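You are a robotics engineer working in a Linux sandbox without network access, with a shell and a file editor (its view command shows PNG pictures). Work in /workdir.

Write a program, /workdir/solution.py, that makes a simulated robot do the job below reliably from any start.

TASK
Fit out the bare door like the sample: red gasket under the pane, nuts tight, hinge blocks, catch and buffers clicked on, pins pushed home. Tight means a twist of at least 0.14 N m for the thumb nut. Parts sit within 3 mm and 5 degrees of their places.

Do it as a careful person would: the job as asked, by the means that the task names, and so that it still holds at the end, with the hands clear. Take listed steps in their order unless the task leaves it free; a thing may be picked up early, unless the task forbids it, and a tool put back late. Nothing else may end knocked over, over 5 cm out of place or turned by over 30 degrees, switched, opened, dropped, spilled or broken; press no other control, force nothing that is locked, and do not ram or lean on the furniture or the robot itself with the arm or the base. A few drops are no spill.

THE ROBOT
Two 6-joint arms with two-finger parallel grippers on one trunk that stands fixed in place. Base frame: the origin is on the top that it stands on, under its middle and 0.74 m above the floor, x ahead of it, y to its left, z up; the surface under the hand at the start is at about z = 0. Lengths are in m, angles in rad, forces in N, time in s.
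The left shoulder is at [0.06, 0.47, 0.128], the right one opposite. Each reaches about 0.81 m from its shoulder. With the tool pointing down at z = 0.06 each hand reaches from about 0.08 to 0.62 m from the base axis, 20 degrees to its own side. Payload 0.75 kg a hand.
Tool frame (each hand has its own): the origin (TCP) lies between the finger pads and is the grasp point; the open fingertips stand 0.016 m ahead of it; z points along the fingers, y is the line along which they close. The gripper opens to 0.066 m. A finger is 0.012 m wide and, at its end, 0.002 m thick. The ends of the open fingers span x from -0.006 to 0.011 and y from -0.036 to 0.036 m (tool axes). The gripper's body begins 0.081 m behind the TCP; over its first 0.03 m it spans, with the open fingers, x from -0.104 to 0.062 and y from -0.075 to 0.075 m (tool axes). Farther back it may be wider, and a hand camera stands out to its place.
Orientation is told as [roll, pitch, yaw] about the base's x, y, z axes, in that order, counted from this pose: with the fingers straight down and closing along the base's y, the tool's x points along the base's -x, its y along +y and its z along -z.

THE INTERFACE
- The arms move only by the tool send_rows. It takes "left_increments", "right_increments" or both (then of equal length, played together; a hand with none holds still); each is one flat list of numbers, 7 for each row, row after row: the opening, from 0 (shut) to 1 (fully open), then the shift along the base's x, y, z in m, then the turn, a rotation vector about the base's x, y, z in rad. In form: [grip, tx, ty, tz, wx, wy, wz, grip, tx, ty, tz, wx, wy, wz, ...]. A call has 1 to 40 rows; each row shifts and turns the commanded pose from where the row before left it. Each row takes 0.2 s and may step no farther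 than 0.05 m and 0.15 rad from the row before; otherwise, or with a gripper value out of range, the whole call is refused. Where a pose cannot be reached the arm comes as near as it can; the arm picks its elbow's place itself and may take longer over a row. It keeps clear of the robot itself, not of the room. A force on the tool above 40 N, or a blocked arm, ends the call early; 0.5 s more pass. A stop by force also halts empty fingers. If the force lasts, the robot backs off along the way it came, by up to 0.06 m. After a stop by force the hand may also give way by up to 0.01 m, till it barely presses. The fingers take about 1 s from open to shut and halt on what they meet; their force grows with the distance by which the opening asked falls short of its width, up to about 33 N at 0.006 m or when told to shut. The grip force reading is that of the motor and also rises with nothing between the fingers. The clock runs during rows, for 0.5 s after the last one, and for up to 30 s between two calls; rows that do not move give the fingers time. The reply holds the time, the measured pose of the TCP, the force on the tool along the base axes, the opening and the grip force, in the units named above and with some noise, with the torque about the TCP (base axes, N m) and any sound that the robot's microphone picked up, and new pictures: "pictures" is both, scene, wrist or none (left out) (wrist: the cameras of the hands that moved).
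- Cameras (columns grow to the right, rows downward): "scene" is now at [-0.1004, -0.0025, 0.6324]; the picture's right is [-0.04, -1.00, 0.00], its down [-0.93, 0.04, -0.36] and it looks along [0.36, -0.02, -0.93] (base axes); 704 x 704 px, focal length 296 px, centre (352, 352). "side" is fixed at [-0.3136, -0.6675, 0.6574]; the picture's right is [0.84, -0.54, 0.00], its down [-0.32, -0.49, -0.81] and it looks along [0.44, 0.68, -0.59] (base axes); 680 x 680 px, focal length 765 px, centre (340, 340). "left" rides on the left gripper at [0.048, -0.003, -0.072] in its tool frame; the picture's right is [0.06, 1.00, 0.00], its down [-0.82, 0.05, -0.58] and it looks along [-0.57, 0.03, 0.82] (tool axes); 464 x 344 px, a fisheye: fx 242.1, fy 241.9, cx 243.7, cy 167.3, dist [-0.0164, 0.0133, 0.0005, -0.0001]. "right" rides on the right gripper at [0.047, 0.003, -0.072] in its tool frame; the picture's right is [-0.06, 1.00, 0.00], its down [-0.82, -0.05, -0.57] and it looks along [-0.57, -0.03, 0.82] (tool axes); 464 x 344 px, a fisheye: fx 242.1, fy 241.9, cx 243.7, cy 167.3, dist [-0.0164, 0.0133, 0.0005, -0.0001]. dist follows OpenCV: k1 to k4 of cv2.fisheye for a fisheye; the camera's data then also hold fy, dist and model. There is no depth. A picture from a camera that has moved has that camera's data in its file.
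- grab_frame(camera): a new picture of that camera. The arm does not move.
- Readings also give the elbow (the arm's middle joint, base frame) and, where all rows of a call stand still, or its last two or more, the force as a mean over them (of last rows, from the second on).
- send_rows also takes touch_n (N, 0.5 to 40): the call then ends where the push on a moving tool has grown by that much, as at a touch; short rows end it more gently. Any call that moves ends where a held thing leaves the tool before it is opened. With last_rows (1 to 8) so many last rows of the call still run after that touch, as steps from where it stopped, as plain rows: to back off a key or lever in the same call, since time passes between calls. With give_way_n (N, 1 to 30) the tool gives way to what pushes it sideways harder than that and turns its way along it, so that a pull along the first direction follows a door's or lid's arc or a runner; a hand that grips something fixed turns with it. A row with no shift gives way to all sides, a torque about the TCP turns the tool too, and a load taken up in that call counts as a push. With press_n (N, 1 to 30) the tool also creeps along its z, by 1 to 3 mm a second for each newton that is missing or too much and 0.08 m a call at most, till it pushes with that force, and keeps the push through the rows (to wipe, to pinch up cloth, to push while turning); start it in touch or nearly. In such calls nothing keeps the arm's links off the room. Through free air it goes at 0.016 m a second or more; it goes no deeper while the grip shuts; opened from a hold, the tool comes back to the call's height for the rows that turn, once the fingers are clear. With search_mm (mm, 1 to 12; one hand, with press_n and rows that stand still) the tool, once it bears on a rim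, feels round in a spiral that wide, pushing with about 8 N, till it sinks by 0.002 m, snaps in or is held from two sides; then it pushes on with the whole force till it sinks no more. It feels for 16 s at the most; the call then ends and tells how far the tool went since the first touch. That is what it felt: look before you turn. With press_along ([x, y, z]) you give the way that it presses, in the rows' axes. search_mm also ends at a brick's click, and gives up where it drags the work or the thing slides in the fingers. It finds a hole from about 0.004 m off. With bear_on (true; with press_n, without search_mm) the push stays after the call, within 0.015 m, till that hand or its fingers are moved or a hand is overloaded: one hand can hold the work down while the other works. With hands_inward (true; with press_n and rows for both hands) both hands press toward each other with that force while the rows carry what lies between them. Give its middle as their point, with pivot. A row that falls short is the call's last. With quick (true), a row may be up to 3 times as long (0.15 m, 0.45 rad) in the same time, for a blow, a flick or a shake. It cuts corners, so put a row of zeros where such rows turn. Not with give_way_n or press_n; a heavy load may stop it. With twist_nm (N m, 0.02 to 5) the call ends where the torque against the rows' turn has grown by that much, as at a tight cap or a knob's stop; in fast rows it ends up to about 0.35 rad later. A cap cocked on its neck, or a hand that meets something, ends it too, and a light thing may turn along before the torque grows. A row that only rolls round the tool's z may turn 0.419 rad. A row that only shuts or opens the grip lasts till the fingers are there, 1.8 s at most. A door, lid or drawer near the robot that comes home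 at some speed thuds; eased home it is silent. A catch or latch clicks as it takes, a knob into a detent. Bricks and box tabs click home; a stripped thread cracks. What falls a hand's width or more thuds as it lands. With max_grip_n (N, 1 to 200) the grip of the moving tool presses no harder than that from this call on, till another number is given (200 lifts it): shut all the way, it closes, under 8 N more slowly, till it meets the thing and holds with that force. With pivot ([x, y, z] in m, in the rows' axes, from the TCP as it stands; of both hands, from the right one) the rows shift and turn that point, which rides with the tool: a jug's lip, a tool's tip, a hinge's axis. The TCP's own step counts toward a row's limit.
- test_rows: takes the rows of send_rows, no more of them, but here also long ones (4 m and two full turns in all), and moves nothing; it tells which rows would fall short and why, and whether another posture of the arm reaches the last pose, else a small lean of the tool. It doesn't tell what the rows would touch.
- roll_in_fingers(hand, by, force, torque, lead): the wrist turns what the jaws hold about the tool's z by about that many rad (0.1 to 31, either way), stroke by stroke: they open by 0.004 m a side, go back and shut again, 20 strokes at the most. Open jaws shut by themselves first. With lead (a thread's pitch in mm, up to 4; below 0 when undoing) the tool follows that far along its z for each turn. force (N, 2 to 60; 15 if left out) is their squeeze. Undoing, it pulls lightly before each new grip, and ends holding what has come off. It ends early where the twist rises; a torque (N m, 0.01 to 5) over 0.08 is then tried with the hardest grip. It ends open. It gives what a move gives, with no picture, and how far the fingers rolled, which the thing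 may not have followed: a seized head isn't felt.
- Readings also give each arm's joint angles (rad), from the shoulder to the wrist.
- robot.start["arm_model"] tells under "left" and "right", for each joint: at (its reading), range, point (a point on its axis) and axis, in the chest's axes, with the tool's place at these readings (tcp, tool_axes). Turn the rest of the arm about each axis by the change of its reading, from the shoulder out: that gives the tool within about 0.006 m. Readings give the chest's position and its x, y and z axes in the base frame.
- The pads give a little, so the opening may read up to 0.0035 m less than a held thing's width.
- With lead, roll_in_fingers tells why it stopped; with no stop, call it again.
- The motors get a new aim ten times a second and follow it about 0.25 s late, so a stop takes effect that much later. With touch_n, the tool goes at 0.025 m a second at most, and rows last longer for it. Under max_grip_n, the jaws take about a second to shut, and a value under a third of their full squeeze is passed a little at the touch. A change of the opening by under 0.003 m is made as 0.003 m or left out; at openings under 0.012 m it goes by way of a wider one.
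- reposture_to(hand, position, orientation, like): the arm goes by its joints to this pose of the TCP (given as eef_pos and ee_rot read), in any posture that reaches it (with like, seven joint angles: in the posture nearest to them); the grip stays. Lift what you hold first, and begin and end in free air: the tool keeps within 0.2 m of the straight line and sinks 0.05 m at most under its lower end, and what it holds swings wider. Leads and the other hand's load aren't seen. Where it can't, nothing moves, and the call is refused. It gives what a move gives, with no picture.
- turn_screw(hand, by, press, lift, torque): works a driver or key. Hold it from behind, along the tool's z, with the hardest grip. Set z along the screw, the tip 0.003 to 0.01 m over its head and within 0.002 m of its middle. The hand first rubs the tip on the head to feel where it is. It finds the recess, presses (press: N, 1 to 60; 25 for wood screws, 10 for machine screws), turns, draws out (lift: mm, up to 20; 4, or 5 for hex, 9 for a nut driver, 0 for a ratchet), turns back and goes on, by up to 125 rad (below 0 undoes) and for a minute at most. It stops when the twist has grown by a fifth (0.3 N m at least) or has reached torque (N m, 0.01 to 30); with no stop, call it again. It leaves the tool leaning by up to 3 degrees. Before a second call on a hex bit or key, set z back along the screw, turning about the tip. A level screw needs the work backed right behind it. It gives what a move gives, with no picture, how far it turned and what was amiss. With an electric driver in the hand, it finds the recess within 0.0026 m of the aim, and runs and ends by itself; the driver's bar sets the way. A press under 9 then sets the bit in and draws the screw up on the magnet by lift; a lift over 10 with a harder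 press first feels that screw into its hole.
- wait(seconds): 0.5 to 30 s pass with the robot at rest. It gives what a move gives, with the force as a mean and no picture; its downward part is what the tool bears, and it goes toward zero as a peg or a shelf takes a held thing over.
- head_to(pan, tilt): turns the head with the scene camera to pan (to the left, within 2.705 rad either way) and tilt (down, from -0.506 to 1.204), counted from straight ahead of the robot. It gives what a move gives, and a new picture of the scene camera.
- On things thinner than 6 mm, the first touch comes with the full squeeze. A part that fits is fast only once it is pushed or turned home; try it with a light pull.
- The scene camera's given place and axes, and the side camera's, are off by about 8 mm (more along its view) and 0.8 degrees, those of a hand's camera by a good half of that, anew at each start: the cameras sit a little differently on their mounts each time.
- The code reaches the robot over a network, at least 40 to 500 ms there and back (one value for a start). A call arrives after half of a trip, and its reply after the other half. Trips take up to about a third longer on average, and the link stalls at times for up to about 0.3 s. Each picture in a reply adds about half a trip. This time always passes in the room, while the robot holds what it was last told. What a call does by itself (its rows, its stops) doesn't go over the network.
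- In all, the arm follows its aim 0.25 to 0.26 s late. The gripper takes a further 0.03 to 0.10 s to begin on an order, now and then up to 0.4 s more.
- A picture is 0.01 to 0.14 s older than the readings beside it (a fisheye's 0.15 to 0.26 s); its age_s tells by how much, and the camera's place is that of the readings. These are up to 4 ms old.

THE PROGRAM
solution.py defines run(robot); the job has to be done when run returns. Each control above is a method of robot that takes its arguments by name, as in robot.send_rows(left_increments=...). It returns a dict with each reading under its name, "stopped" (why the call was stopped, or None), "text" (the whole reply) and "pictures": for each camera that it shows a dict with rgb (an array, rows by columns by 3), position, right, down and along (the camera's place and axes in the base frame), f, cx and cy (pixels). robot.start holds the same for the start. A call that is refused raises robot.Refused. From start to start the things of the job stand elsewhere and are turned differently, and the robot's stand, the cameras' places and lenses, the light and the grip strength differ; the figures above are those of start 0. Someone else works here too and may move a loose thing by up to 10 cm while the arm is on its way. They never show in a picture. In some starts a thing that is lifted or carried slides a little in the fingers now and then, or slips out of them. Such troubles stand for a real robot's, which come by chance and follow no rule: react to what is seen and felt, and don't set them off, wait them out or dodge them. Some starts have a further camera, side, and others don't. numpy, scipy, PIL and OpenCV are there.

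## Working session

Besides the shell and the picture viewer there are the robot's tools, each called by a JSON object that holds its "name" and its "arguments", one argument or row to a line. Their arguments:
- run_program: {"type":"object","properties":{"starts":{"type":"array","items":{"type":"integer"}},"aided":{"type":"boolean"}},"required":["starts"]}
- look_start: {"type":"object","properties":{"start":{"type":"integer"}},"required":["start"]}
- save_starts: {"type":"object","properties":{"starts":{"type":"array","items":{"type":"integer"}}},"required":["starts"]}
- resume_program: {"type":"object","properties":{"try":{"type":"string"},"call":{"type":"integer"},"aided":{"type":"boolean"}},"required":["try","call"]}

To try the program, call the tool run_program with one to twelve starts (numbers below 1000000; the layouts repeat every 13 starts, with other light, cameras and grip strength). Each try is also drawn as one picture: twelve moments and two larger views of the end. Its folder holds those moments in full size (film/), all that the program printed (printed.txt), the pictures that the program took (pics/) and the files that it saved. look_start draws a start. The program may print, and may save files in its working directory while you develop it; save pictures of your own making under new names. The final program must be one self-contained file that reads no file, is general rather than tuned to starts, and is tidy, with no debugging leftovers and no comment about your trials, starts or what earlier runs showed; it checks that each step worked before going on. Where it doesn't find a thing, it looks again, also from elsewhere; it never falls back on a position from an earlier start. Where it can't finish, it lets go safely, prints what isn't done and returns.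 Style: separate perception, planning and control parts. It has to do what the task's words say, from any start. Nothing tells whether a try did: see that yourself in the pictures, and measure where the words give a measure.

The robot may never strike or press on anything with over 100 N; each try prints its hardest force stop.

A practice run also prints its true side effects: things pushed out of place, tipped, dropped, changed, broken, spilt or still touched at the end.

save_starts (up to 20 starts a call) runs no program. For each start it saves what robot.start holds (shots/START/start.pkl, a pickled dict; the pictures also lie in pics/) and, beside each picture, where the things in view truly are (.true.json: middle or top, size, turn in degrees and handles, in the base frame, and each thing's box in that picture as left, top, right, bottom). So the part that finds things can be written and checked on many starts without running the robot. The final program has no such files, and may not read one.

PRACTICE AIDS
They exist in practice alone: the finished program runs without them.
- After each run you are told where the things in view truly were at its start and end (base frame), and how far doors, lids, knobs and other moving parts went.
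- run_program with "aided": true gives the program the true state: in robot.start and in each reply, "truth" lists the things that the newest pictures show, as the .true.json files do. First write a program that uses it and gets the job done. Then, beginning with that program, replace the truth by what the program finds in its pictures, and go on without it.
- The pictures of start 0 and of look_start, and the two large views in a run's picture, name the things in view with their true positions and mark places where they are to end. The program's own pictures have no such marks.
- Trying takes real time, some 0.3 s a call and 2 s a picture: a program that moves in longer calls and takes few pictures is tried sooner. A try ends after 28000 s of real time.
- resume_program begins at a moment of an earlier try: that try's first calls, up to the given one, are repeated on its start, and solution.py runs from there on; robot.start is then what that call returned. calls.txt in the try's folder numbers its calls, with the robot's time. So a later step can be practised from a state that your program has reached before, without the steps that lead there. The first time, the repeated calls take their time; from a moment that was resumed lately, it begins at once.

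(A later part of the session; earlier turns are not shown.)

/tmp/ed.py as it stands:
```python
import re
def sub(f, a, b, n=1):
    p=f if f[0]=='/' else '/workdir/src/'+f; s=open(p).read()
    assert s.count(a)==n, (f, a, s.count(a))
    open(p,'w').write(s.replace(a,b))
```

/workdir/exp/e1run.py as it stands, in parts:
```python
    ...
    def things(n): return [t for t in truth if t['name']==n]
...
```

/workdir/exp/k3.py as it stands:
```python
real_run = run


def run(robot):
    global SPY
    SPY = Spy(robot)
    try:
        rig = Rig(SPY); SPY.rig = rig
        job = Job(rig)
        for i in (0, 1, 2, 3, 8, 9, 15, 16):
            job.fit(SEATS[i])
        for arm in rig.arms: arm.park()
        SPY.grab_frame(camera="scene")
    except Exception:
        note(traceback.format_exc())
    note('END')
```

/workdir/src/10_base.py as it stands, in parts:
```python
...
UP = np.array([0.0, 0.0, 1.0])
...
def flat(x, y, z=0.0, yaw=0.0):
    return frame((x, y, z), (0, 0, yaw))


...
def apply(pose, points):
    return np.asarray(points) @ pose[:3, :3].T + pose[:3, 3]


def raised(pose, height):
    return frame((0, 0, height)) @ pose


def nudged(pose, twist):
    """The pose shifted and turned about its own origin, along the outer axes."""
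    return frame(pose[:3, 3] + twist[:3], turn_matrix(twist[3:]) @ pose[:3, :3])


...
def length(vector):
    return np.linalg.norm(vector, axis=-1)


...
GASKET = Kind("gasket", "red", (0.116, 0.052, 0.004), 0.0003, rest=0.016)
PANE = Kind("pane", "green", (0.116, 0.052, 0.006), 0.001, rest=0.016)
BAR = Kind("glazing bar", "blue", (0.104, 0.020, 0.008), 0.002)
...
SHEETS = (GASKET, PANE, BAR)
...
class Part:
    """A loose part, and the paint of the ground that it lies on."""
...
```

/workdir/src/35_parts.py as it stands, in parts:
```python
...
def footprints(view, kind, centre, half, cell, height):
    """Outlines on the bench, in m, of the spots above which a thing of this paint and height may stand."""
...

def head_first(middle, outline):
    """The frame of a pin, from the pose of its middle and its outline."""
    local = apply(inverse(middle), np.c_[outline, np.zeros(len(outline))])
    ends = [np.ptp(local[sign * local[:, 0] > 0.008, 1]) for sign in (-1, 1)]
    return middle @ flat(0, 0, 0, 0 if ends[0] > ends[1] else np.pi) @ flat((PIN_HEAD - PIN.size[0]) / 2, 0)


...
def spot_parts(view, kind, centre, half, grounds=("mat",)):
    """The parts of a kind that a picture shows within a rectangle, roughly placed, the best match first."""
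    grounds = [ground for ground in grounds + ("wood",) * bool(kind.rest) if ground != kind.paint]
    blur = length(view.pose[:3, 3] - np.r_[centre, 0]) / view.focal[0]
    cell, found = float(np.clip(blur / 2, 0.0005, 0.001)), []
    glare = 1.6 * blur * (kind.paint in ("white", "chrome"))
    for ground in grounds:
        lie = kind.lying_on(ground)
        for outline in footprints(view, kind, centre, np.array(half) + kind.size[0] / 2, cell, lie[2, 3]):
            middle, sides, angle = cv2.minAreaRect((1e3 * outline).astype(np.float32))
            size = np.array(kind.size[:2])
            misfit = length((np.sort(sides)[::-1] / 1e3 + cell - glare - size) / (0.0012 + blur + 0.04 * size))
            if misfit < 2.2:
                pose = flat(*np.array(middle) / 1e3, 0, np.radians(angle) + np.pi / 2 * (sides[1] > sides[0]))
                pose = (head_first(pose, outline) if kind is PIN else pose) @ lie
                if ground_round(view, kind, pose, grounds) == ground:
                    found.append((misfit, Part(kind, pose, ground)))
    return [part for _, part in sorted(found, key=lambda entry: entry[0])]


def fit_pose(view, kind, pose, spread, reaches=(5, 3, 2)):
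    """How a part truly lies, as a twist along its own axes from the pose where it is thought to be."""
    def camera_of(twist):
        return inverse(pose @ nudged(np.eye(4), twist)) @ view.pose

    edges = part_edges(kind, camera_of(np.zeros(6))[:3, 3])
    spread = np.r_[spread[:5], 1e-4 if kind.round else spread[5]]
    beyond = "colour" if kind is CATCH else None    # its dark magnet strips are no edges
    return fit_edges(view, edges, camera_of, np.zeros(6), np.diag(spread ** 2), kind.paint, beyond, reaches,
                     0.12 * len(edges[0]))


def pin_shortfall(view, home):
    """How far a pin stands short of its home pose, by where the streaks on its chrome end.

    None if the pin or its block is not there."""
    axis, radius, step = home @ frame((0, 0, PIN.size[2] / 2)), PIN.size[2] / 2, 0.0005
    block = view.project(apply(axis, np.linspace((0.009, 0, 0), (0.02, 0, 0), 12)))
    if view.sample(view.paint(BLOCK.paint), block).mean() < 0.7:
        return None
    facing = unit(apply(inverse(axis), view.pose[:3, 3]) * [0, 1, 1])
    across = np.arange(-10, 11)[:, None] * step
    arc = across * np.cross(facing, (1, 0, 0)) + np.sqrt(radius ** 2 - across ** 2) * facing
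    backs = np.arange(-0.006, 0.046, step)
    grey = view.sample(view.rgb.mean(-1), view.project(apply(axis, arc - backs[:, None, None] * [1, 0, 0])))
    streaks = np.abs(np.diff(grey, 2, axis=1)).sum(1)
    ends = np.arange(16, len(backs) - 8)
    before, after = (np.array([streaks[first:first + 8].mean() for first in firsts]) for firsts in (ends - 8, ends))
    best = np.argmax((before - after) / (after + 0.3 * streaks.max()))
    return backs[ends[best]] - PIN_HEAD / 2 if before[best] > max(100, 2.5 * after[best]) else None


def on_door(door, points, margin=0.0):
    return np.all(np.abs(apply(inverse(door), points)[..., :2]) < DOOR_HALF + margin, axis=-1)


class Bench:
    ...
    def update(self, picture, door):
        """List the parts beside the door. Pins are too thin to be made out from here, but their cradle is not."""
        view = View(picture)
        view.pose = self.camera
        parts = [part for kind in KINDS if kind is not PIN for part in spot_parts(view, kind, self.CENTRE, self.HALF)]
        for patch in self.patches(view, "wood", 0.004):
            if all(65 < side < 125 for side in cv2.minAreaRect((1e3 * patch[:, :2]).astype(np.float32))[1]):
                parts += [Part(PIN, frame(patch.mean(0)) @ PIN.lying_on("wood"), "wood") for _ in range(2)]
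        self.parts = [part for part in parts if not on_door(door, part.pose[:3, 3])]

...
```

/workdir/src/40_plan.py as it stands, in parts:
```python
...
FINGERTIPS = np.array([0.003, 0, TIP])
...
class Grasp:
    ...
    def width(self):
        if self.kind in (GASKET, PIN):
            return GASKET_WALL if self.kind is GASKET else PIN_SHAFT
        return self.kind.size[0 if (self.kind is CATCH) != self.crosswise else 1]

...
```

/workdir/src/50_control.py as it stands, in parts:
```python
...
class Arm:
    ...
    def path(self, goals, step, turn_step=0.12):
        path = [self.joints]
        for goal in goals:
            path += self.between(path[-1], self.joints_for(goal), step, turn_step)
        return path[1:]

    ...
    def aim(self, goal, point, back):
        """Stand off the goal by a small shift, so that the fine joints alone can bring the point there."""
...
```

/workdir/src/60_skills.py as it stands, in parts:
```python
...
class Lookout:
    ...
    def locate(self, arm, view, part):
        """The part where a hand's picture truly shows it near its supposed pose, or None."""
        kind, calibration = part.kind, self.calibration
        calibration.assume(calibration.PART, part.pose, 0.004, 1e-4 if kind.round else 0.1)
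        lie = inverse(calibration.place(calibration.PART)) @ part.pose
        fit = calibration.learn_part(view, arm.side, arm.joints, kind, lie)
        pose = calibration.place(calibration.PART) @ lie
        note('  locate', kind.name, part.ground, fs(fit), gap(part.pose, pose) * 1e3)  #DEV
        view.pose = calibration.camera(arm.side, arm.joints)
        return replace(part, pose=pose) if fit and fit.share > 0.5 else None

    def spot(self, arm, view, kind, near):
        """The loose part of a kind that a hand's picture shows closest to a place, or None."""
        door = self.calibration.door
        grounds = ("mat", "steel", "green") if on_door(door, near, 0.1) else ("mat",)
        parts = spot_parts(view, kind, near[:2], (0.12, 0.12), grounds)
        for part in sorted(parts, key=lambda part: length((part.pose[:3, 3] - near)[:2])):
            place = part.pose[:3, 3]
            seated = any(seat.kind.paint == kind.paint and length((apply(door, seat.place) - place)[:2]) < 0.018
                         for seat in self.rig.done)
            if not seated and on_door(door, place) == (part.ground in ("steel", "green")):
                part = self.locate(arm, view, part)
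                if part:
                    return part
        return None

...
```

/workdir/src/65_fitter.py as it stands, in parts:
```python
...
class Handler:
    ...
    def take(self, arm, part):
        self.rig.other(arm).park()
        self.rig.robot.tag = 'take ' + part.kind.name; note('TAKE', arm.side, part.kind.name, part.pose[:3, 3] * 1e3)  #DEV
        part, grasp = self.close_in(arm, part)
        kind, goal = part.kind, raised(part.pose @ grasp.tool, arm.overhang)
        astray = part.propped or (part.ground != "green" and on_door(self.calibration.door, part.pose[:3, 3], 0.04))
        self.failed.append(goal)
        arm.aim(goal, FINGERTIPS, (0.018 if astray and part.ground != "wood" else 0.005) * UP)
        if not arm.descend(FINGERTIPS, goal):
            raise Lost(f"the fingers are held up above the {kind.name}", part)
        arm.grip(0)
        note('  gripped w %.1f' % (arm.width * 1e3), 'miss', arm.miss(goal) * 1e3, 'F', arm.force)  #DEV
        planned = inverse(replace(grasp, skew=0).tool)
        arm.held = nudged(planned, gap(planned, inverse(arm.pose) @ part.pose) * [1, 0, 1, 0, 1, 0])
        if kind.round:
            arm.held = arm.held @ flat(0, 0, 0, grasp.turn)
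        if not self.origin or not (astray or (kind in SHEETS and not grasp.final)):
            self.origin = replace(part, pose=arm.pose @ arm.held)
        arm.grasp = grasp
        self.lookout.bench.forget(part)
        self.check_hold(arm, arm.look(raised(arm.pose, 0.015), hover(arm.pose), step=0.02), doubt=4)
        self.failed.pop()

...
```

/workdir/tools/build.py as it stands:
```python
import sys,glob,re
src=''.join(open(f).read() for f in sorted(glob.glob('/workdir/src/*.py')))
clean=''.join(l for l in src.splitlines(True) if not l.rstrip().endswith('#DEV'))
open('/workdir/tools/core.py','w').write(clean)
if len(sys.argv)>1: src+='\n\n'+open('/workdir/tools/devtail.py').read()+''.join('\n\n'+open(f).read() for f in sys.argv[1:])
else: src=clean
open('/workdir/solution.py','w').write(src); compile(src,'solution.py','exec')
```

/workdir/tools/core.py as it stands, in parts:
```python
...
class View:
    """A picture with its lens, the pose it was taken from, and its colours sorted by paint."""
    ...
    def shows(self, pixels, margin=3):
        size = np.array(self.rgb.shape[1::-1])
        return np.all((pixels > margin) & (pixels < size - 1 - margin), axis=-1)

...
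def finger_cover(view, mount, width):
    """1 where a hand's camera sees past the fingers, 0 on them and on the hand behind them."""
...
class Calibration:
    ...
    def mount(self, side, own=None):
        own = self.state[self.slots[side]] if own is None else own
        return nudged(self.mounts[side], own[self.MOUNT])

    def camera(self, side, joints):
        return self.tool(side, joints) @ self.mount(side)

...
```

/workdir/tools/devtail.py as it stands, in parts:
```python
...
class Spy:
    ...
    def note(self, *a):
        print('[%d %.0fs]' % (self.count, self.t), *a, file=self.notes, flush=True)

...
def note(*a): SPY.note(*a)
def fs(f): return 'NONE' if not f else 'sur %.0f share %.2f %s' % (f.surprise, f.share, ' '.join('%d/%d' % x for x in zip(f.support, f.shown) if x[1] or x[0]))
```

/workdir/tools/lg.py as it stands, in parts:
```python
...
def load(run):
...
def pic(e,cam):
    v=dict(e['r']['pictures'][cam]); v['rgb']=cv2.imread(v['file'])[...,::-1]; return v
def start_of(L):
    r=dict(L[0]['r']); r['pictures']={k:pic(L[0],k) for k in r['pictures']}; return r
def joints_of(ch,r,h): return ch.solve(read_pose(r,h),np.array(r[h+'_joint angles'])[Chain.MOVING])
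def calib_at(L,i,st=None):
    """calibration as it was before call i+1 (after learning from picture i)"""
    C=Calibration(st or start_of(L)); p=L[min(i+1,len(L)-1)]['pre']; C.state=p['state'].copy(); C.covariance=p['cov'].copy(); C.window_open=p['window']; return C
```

```bash
cd /workdir && cat > /tmp/e20.py <<'E'
import sys; sys.path.insert(0,'/tmp')
from ed import sub
sub('65_fitter.py', '''        astray = part.propped or (part.ground != "green" and on_door(self.calibration.door, part.pose[:3, 3], 0.04))
        self.failed.append(goal)
        arm.aim(goal, FINGERTIPS, (0.018 if astray and part.ground != "wood" else 0.005) * UP)
''', '''        astray = part.propped or part.ground == "steel"
        self.failed.append(goal)
        arm.aim(goal, FINGERTIPS, (0.018 if astray else 0.005) * UP)
''')
sub('35_parts.py', '''def head_first(middle, outline):''', '''def rectangle(outline):
    """The pose of the least rectangle round an outline, and its length and width."""
    middle, sides, angle = cv2.minAreaRect((1e3 * outline).astype(np.float32))
    yaw = np.radians(angle) + np.pi / 2 * (sides[1] > sides[0])
    return flat(*np.array(middle) / 1e3, 0, yaw), np.sort(sides)[::-1] / 1e3


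def head_first(middle, outline):''')
sub('35_parts.py', '''            middle, sides, angle = cv2.minAreaRect((1e3 * outline).astype(np.float32))
            size = np.array(kind.size[:2])
            misfit = length((np.sort(sides)[::-1] / 1e3 + cell - glare - size) / (0.0012 + blur + 0.04 * size))
            if misfit < 2.2:
                pose = flat(*np.array(middle) / 1e3, 0, np.radians(angle) + np.pi / 2 * (sides[1] > sides[0]))
''', '''            (pose, sides), size = rectangle(outline), np.array(kind.size[:2])
            misfit = length((sides + cell - glare - size) / (0.0012 + blur + 0.04 * size))
            if misfit < 2.2:
''')
sub('35_parts.py', '''def fit_pose(view, kind, pose, spread''', '''def spot_leaning(view, kind, centre, half, door):
    """Patches within a rectangle that may be flat parts of a kind, lying on other things."""
    height = 0.012
    patches = map(rectangle, footprints(view, kind, centre, np.array(half) + kind.size[0] / 2, 0.001, height))
    return [Part(kind, raised(pose, height), "steel" if on_door(door, pose[:3, 3]) else "mat", propped=True)
            for pose, sides in patches if np.all(np.abs(sides / kind.size[:2] - 1) < (0.3, 0.5))]


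def fit_pose(view, kind, pose, spread''')
sub('35_parts.py', '''def pin_shortfall(view, home):''', '''def with_true_tilt(view, part):
    """A flat part at the height and tilt that a picture shows. None if a propped one is not to be seen."""
    level, free = (fit_pose(view, part.kind, part.pose, [0.006, 0.006, rise, tilt, tilt, 0.1], (14, 7, 4, 2))
                   for rise, tilt in ((0.001, 0.008), (0.012, 0.15)))
    note('  tilt', fs(level), '|', fs(free), free.values * 1e3 if free else '')  #DEV
    if free and free.share > 0.8 and (part.propped or not level or level.surprise > 25
                                      or free.share > level.share + 0.1):
        pose = part.pose @ nudged(np.eye(4), free.values)
        if -0.005 < pose[2, 3] < 0.04 and pose[2, 2] > 0.75:
            return replace(part, pose=pose, propped=True)
    return None if part.propped else part


def pin_shortfall(view, home):''')
sub('35_parts.py', '''            if all(65 < side < 125 for side in cv2.minAreaRect((1e3 * patch[:, :2]).astype(np.float32))[1]):''',
'''            if all(0.065 < side < 0.125 for side in rectangle(patch[:, :2])[1]):''')
sub('60_skills.py', '''        kind, calibration = part.kind, self.calibration
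        calibration.assume''', '''        kind, calibration = part.kind, self.calibration
        if kind in SHEETS:
            part = with_true_tilt(view, part)
            if not part:
                return None
        calibration.assume''')
sub('60_skills.py', '''        parts = spot_parts(view, kind, near[:2], (0.12, 0.12), grounds)
        for part in sorted(parts, key=lambda part: length((part.pose[:3, 3] - near)[:2])):
''', '''        parts = spot_parts(view, kind, near[:2], (0.12, 0.12), grounds)
        if kind in SHEETS:
            parts += spot_leaning(view, kind, near[:2], (0.12, 0.12), door)
        for part in sorted(parts, key=lambda part: (part.propped, length((part.pose[:3, 3] - near)[:2]))):
''')
sub('60_skills.py', "note('  locate', kind.name, part.ground, fs(fit)", "note('  locate', kind.name, part.ground + ' PROPPED' * part.propped, fs(fit)")
E
python3 /tmp/e20.py && python3 tools/build.py exp/k3.py && cat > /tmp/g3.py <<'E'
import sys,re; sys.path.insert(0,'/workdir/tools')
from lg import *
K={'gasket':GASKET,'pane':PANE,'glazing bar':BAR}
TN={'gasket':'window gasket','pane':'laser window pane','glazing bar':'glazing bar'}
for run in sys.argv[1:]:
    run=os.path.basename(run); L=load(run); st=start_of(L); idx={e['n']:k for k,e in enumerate(L)}
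    seen=set()
    for line in open(f'/workdir/runs/{run}/notes.txt'):
        m=re.match(r'\[(\d+) \d+s\]\s+locate (gasket|pane|glazing bar) (\w+) (.*)',line)
        if not m or int(m[1]) in seen: continue
        n=int(m[1]); seen.add(n); i=idx[n]; e=L[i]; kind=K[m[2]]
        if not e['r']['pictures']: continue
        side=list(e['r']['pictures'])[0]
        C=calib_at(L,i-1,st); j=joints_of(C.chains[side],e['r'],side)
        v=View(pic(e,side)); v.pose=C.camera(side,j); v.clear=finger_cover(v,C.mount(side),e['r'][side+'_grip_width'])
        tool=C.tool(side,j)
        T=sorted([x for x in e['r']['truth'] if x['name']==TN[m[2]]],key=lambda x:length(np.array(x['centre'][:2])-tool[:2,3]))
        if not T: continue
        T=T[0]; c=np.array(T['centre'])
        grounds=("mat","steel","green") if on_door(C.door,c,0.1) else ("mat",)
        P=spot_parts(v,kind,c[:2],(0.12,0.12),grounds)+spot_leaning(v,kind,c[:2],(0.12,0.12),C.door)
        P=[p for p in P if length(p.pose[:2,3]-c[:2])<0.025 and on_door(C.door,p.pose[:3,3])==(p.ground in('steel','green'))]
        z=c[2]*1e3-kind.size[2]*500
        s='%s %3d %-7s %-5s h%3.0f true z %4.1f tilt %2d |'%(run,n,m[2][:7],m[3],tool[2,3]*1e3,z,T['tilt'])
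        res=None
        for p in P:
            res=with_true_tilt(v,p)
            if res: break
        odd = T['tilt']>1 or min(abs(z-k) for k in (0,16))>1.5
        if res:
            p=res.pose
            s+=' from %s: %s z %.1f tilt %.1f dxy %s'%('lean' if P[0].propped else P[0].ground,'PROPPED' if res.propped else 'level',p[2,3]*1e3,np.degrees(np.arccos(min(1,p[2,2]))),(apply(p,(0,0,kind.size[2]/2))-c)[:2]*1e3)
        else: s+=' none of %d'%len(P)
        print(s if odd or not res or res.propped else 'ok',flush=True)
E
(./py /tmp/g3.py runs/018_* > /tmp/g3a.txt 2>&1 & ./py /tmp/g3.py runs/017_* > /tmp/g3b.txt 2>&1; wait); cat /tmp/g3a.txt /tmp/g3b.txt | grep -c '^ok'; cat /tmp/g3a.txt /tmp/g3b.txt | grep -v '^ok' | cut -c1-150
```

```text
170
018_start26 101 glazing mat   h 40 true z  1.0 tilt  4 | none of 0
018_start42  47 gasket  wood  h 58 true z 16.0 tilt  0 | from lean: PROPPED z 17.6 tilt 0.5 dxy [-4.3 -0.0]
018_start43  61 gasket  mat   h109 true z  2.0 tilt  0 | none of 0
018_start43  67 gasket  steel h155 true z  2.0 tilt  0 | from steel: level z 2.0 tilt 0.0 dxy [ 7.7 -0.3]
018_start43  70 gasket  steel h107 true z  2.0 tilt  0 | from steel: level z 2.0 tilt 0.0 dxy [ 6.5 -1.5]
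018_start43  72 gasket  steel h 41 true z  2.0 tilt  0 | from steel: level z 2.0 tilt 0.0 dxy [ 5.7 -5.3]
018_start43  83 gasket  mat   h111 true z  2.0 tilt  0 | none of 0
018_start43  89 gasket  steel h155 true z  2.0 tilt  0 | from steel: level z 2.0 tilt 0.0 dxy [ 6.8 -0.9]
018_start43  92 gasket  steel h107 true z  2.0 tilt  0 | from steel: level z 2.0 tilt 0.0 dxy [ 6.5 -2.2]
018_start43  94 gasket  steel h 43 true z  2.0 tilt  0 | from steel: level z 2.0 tilt 0.0 dxy [ 5.5 -4.1]
018_start43 105 gasket  mat   h110 true z  2.0 tilt  0 | none of 0
018_start43 111 gasket  steel h156 true z  2.0 tilt  0 | from steel: level z 2.0 tilt 0.0 dxy [ 8.7 -0.5]
018_start43 114 gasket  steel h105 true z  2.0 tilt  0 | from steel: level z 2.0 tilt 0.0 dxy [ 7.5 -3.2]
018_start43 116 gasket  steel h 45 true z  2.0 tilt  0 | from steel: level z 2.0 tilt 0.0 dxy [ 7.3 -4.3]
018_start46  72 gasket  wood  h 57 true z 16.0 tilt  0 | from lean: PROPPED z 16.5 tilt 4.8 dxy [-6.0 -2.0]
018_start47  72 pane    mat   h109 true z 13.0 tilt  6 | from mat: level z 0.0 tilt 0.0 dxy [ -8.4 -13.9]
018_start47  74 pane    mat   h 40 true z 13.0 tilt  6 | from lean: PROPPED z 12.2 tilt 5.4 dxy [-3.2 -5.7]
018_start47  76 pane    mat   h113 true z 13.0 tilt  6 | from lean: PROPPED z 13.4 tilt 5.4 dxy [-2.9 -3.8]
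018_start47  78 pane    mat   h 40 true z 13.0 tilt  6 | from lean: PROPPED z 12.1 tilt 5.3 dxy [-3.7 -5.7]
018_start47  80 pane    mat   h111 true z 13.0 tilt  6 | from lean: PROPPED z 11.9 tilt 5.2 dxy [-3.4 -4.5]
018_start47  82 pane    mat   h 41 true z 13.0 tilt  6 | from lean: PROPPED z 12.0 tilt 6.0 dxy [-3.2 -5.7]
018_start47  84 pane    wood  h110 true z 13.0 tilt  6 | from wood: level z 16.0 tilt 0.0 dxy [-3.9 -5.1]
018_start47  86 pane    wood  h 59 true z 13.0 tilt  6 | from lean: PROPPED z 11.6 tilt 5.5 dxy [-3.3 -6.2]
018_start50 106 glazing mat   h 41 true z  0.0 tilt  0 | none of 0
018_start50 114 glazing mat   h111 true z  0.0 tilt  0 | none of 0
018_start53  56 gasket  mat   h110 true z 11.0 tilt 11 | from lean: PROPPED z 11.4 tilt 10.1 dxy [-1.0  1.2]
018_start53  58 gasket  mat   h160 true z 11.0 tilt 11 | from mat: level z 0.0 tilt 0.0 dxy [ 0.7 -2.8]
018_start53  60 gasket  mat   h 39 true z 11.0 tilt 11 | from lean: PROPPED z 11.5 tilt 9.9 dxy [-1.1  0.9]
018_start53  66 gasket  mat   h108 true z 10.0 tilt  9 | from lean: PROPPED z 9.9 tilt 9.0 dxy [-0.7  0.7]
018_start53  68 gasket  mat   h159 true z 10.0 tilt  9 | from mat: level z 0.0 tilt 0.0 dxy [ 0.4 -3.4]
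018_start53  70 gasket  mat   h 45 true z 10.0 tilt  9 | from lean: PROPPED z 9.4 tilt 9.0 dxy [-0.6  0.6]
018_start53  76 gasket  mat   h106 true z 10.0 tilt 10 | from lean: PROPPED z 9.1 tilt 9.0 dxy [-0.7  1.4]
018_start53  78 gasket  mat   h162 true z 10.0 tilt 10 | from mat: level z 0.0 tilt 0.0 dxy [ 0.4 -4.0]
018_start53  80 gasket  mat   h 42 true z 10.0 tilt 10 | from lean: PROPPED z 9.1 tilt 9.0 dxy [-0.5  0.6]
018_start53  86 gasket  mat   h107 true z 10.0 tilt 10 | from lean: PROPPED z 8.7 tilt 9.3 dxy [ 0.1  0.3]
018_start53  88 gasket  mat   h 41 true z 10.0 tilt 10 | from lean: PROPPED z 8.1 tilt 9.2 dxy [ 0.4  0.1]
018_start53  90 gasket  mat   h112 true z 10.0 tilt 10 | from lean: PROPPED z 7.7 tilt 9.0 dxy [ 0.6  0.2]
018_start53  92 gasket  mat   h 37 true z 10.0 tilt 10 | from lean: PROPPED z 7.1 tilt 9.0 dxy [ 0.4 -0.1]
018_start53  94 gasket  mat   h113 true z 10.0 tilt 10 | from lean: PROPPED z 7.0 tilt 9.2 dxy [ 0.5 -0.0]
018_start53  96 gasket  mat   h 40 true z 10.0 tilt 10 | from lean: PROPPED z 6.8 tilt 9.0 dxy [ 0.5 -0.2]
018_start53  98 gasket  mat   h111 true z 10.0 tilt 10 | from lean: PROPPED z 6.8 tilt 8.9 dxy [ 0.5 -0.4]
018_start53 100 gasket  mat   h 37 true z 10.0 tilt 10 | from lean: PROPPED z 6.0 tilt 8.8 dxy [ 0.5  0.1]
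018_start53 105 gasket  wood  h109 true z 10.0 tilt 10 | from lean: PROPPED z 8.0 tilt 9.0 dxy [ 0.2  0.7]
018_start53 107 gasket  wood  h 58 true z 10.0 tilt 10 | from lean: PROPPED z 7.6 tilt 8.8 dxy [ 0.3  0.1]
018_start53 109 gasket  wood  h114 true z 10.0 tilt 10 | from lean: PROPPED z 7.5 tilt 9.1 dxy [-0.1 -0.6]
018_start53 111 gasket  wood  h 53 true z 10.0 tilt 10 | from lean: PROPPED z 8.4 tilt 8.8 dxy [ 0.3  0.0]
018_start53 113 gasket  wood  h114 true z 10.0 tilt 10 | from lean: PROPPED z 7.8 tilt 9.1 dxy [-0.3 -0.9]
018_start53 115 gasket  wood  h 55 true z 10.0 tilt 10 | from lean: PROPPED z 8.4 tilt 8.6 dxy [ 0.5  0.1]
018_start53 117 gasket  mat   h110 true z 10.0 tilt 10 | from lean: PROPPED z 8.3 tilt 8.7 dxy [-0.2 -1.2]
018_start53 119 gasket  mat   h 41 true z 10.0 tilt 10 | from lean: PROPPED z 9.1 tilt 8.6 dxy [ 0.4  0.3]
018_start53 124 gasket  wood  h109 true z 10.0 tilt 10 | from lean: PROPPED z 6.5 tilt 8.9 dxy [-1.1 -0.5]
018_start53 126 gasket  wood  h 58 true z 10.0 tilt 10 | from lean: PROPPED z 8.1 tilt 8.5 dxy [-0.3  0.8]
018_start53 128 gasket  wood  h113 true z 10.0 tilt 10 | from lean: PROPPED z 8.1 tilt 8.7 dxy [-1.4 -0.5]
018_start53 130 gasket  wood  h 52 true z 10.0 tilt 10 | from lean: PROPPED z 8.7 tilt 8.3 dxy [-0.5  0.9]
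018_start53 132 gasket  wood  h112 true z 10.0 tilt 10 | from lean: PROPPED z 8.4 tilt 8.6 dxy [-1.1 -0.5]
018_start53 134 gasket  wood  h 56 true z 10.0 tilt 10 | from lean: PROPPED z 9.1 tilt 8.4 dxy [-0.5  0.7]
018_start53 136 gasket  wood  h111 true z 10.0 tilt 10 | from lean: PROPPED z 8.9 tilt 8.5 dxy [-1.1 -0.7]
018_start53 138 gasket  wood  h 56 true z 10.0 tilt 10 | from lean: PROPPED z 8.6 tilt 8.4 dxy [-0.5  0.0]
018_start53 155 gasket  steel h107 true z  7.0 tilt  4 | from steel: PROPPED z 6.2 tilt 4.7 dxy [-0.3  3.8]
018_start53 157 gasket  steel h 48 true z  7.0 tilt  4 | from lean: PROPPED z 5.1 tilt 4.5 dxy [ 1.0  2.4]
018_start53 164 gasket  steel h110 true z  7.0 tilt  4 | from steel: PROPPED z 5.8 tilt 5.0 dxy [ 0.1  4.1]
018_start53 166 gasket  steel h 45 true z  7.0 tilt  4 | from lean: PROPPED z 5.1 tilt 4.6 dxy [ 1.0  2.5]
017_start41  66 gasket  steel h156 true z  2.0 tilt  0 | from steel: level z 2.0 tilt 0.0 dxy [ 8.0 -2.8]
017_start41  69 gasket  steel h106 true z  2.0 tilt  0 | from steel: level z 2.0 tilt 0.0 dxy [ 7.8 -3.6]
017_start41  71 gasket  steel h 45 true z  2.0 tilt  0 | from steel: level z 2.0 tilt 0.0 dxy [ 8.8 -6.3]
017_start41  96 gasket  steel h110 true z  7.0 tilt  5 | from steel: PROPPED z 7.0 tilt 4.6 dxy [ 7.8 -3.5]
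017_start41  98 gasket  steel h 47 true z  7.0 tilt  5 | from steel: PROPPED z 5.3 tilt 4.2 dxy [ 7.5 -2.6]
017_start42  47 gasket  wood  h 57 true z 16.0 tilt  0 | from lean: PROPPED z 17.2 tilt 0.1 dxy [-4.9 -0.8]
017_start42 103 glazing mat   h 40 true z  0.0 tilt  0 | none of 0
017_start46  86 gasket  mat   h110 true z 16.0 tilt 10 | none of 0
017_start46  92 gasket  wood  h112 true z 16.0 tilt 10 | from wood: PROPPED z 16.2 tilt 10.0 dxy [-5.3  0.6]
017_start46  94 gasket  wood  h 57 true z 16.0 tilt 10 | from lean: PROPPED z 13.7 tilt 9.0 dxy [-5.6  0.4]
017_start46 132 glazing mat   h 41 true z  0.0 tilt  0 | none of 0
017_start49  46 gasket  wood  h 57 true z 16.0 tilt  0 | from lean: PROPPED z 19.3 tilt 1.9 dxy [ 1.8 -0.7]
017_start50  58 gasket  mat   h111 true z 16.0 tilt  0 | none of 0
```

```bash
cd /workdir && sed 's/for i in (0, 1, 2, 3, 8, 9, 15, 16)/for i in (0, 1)/' exp/k3.py > exp/k4.py && python3 tools/build.py exp/k4.py
```

```text
(no output)
```

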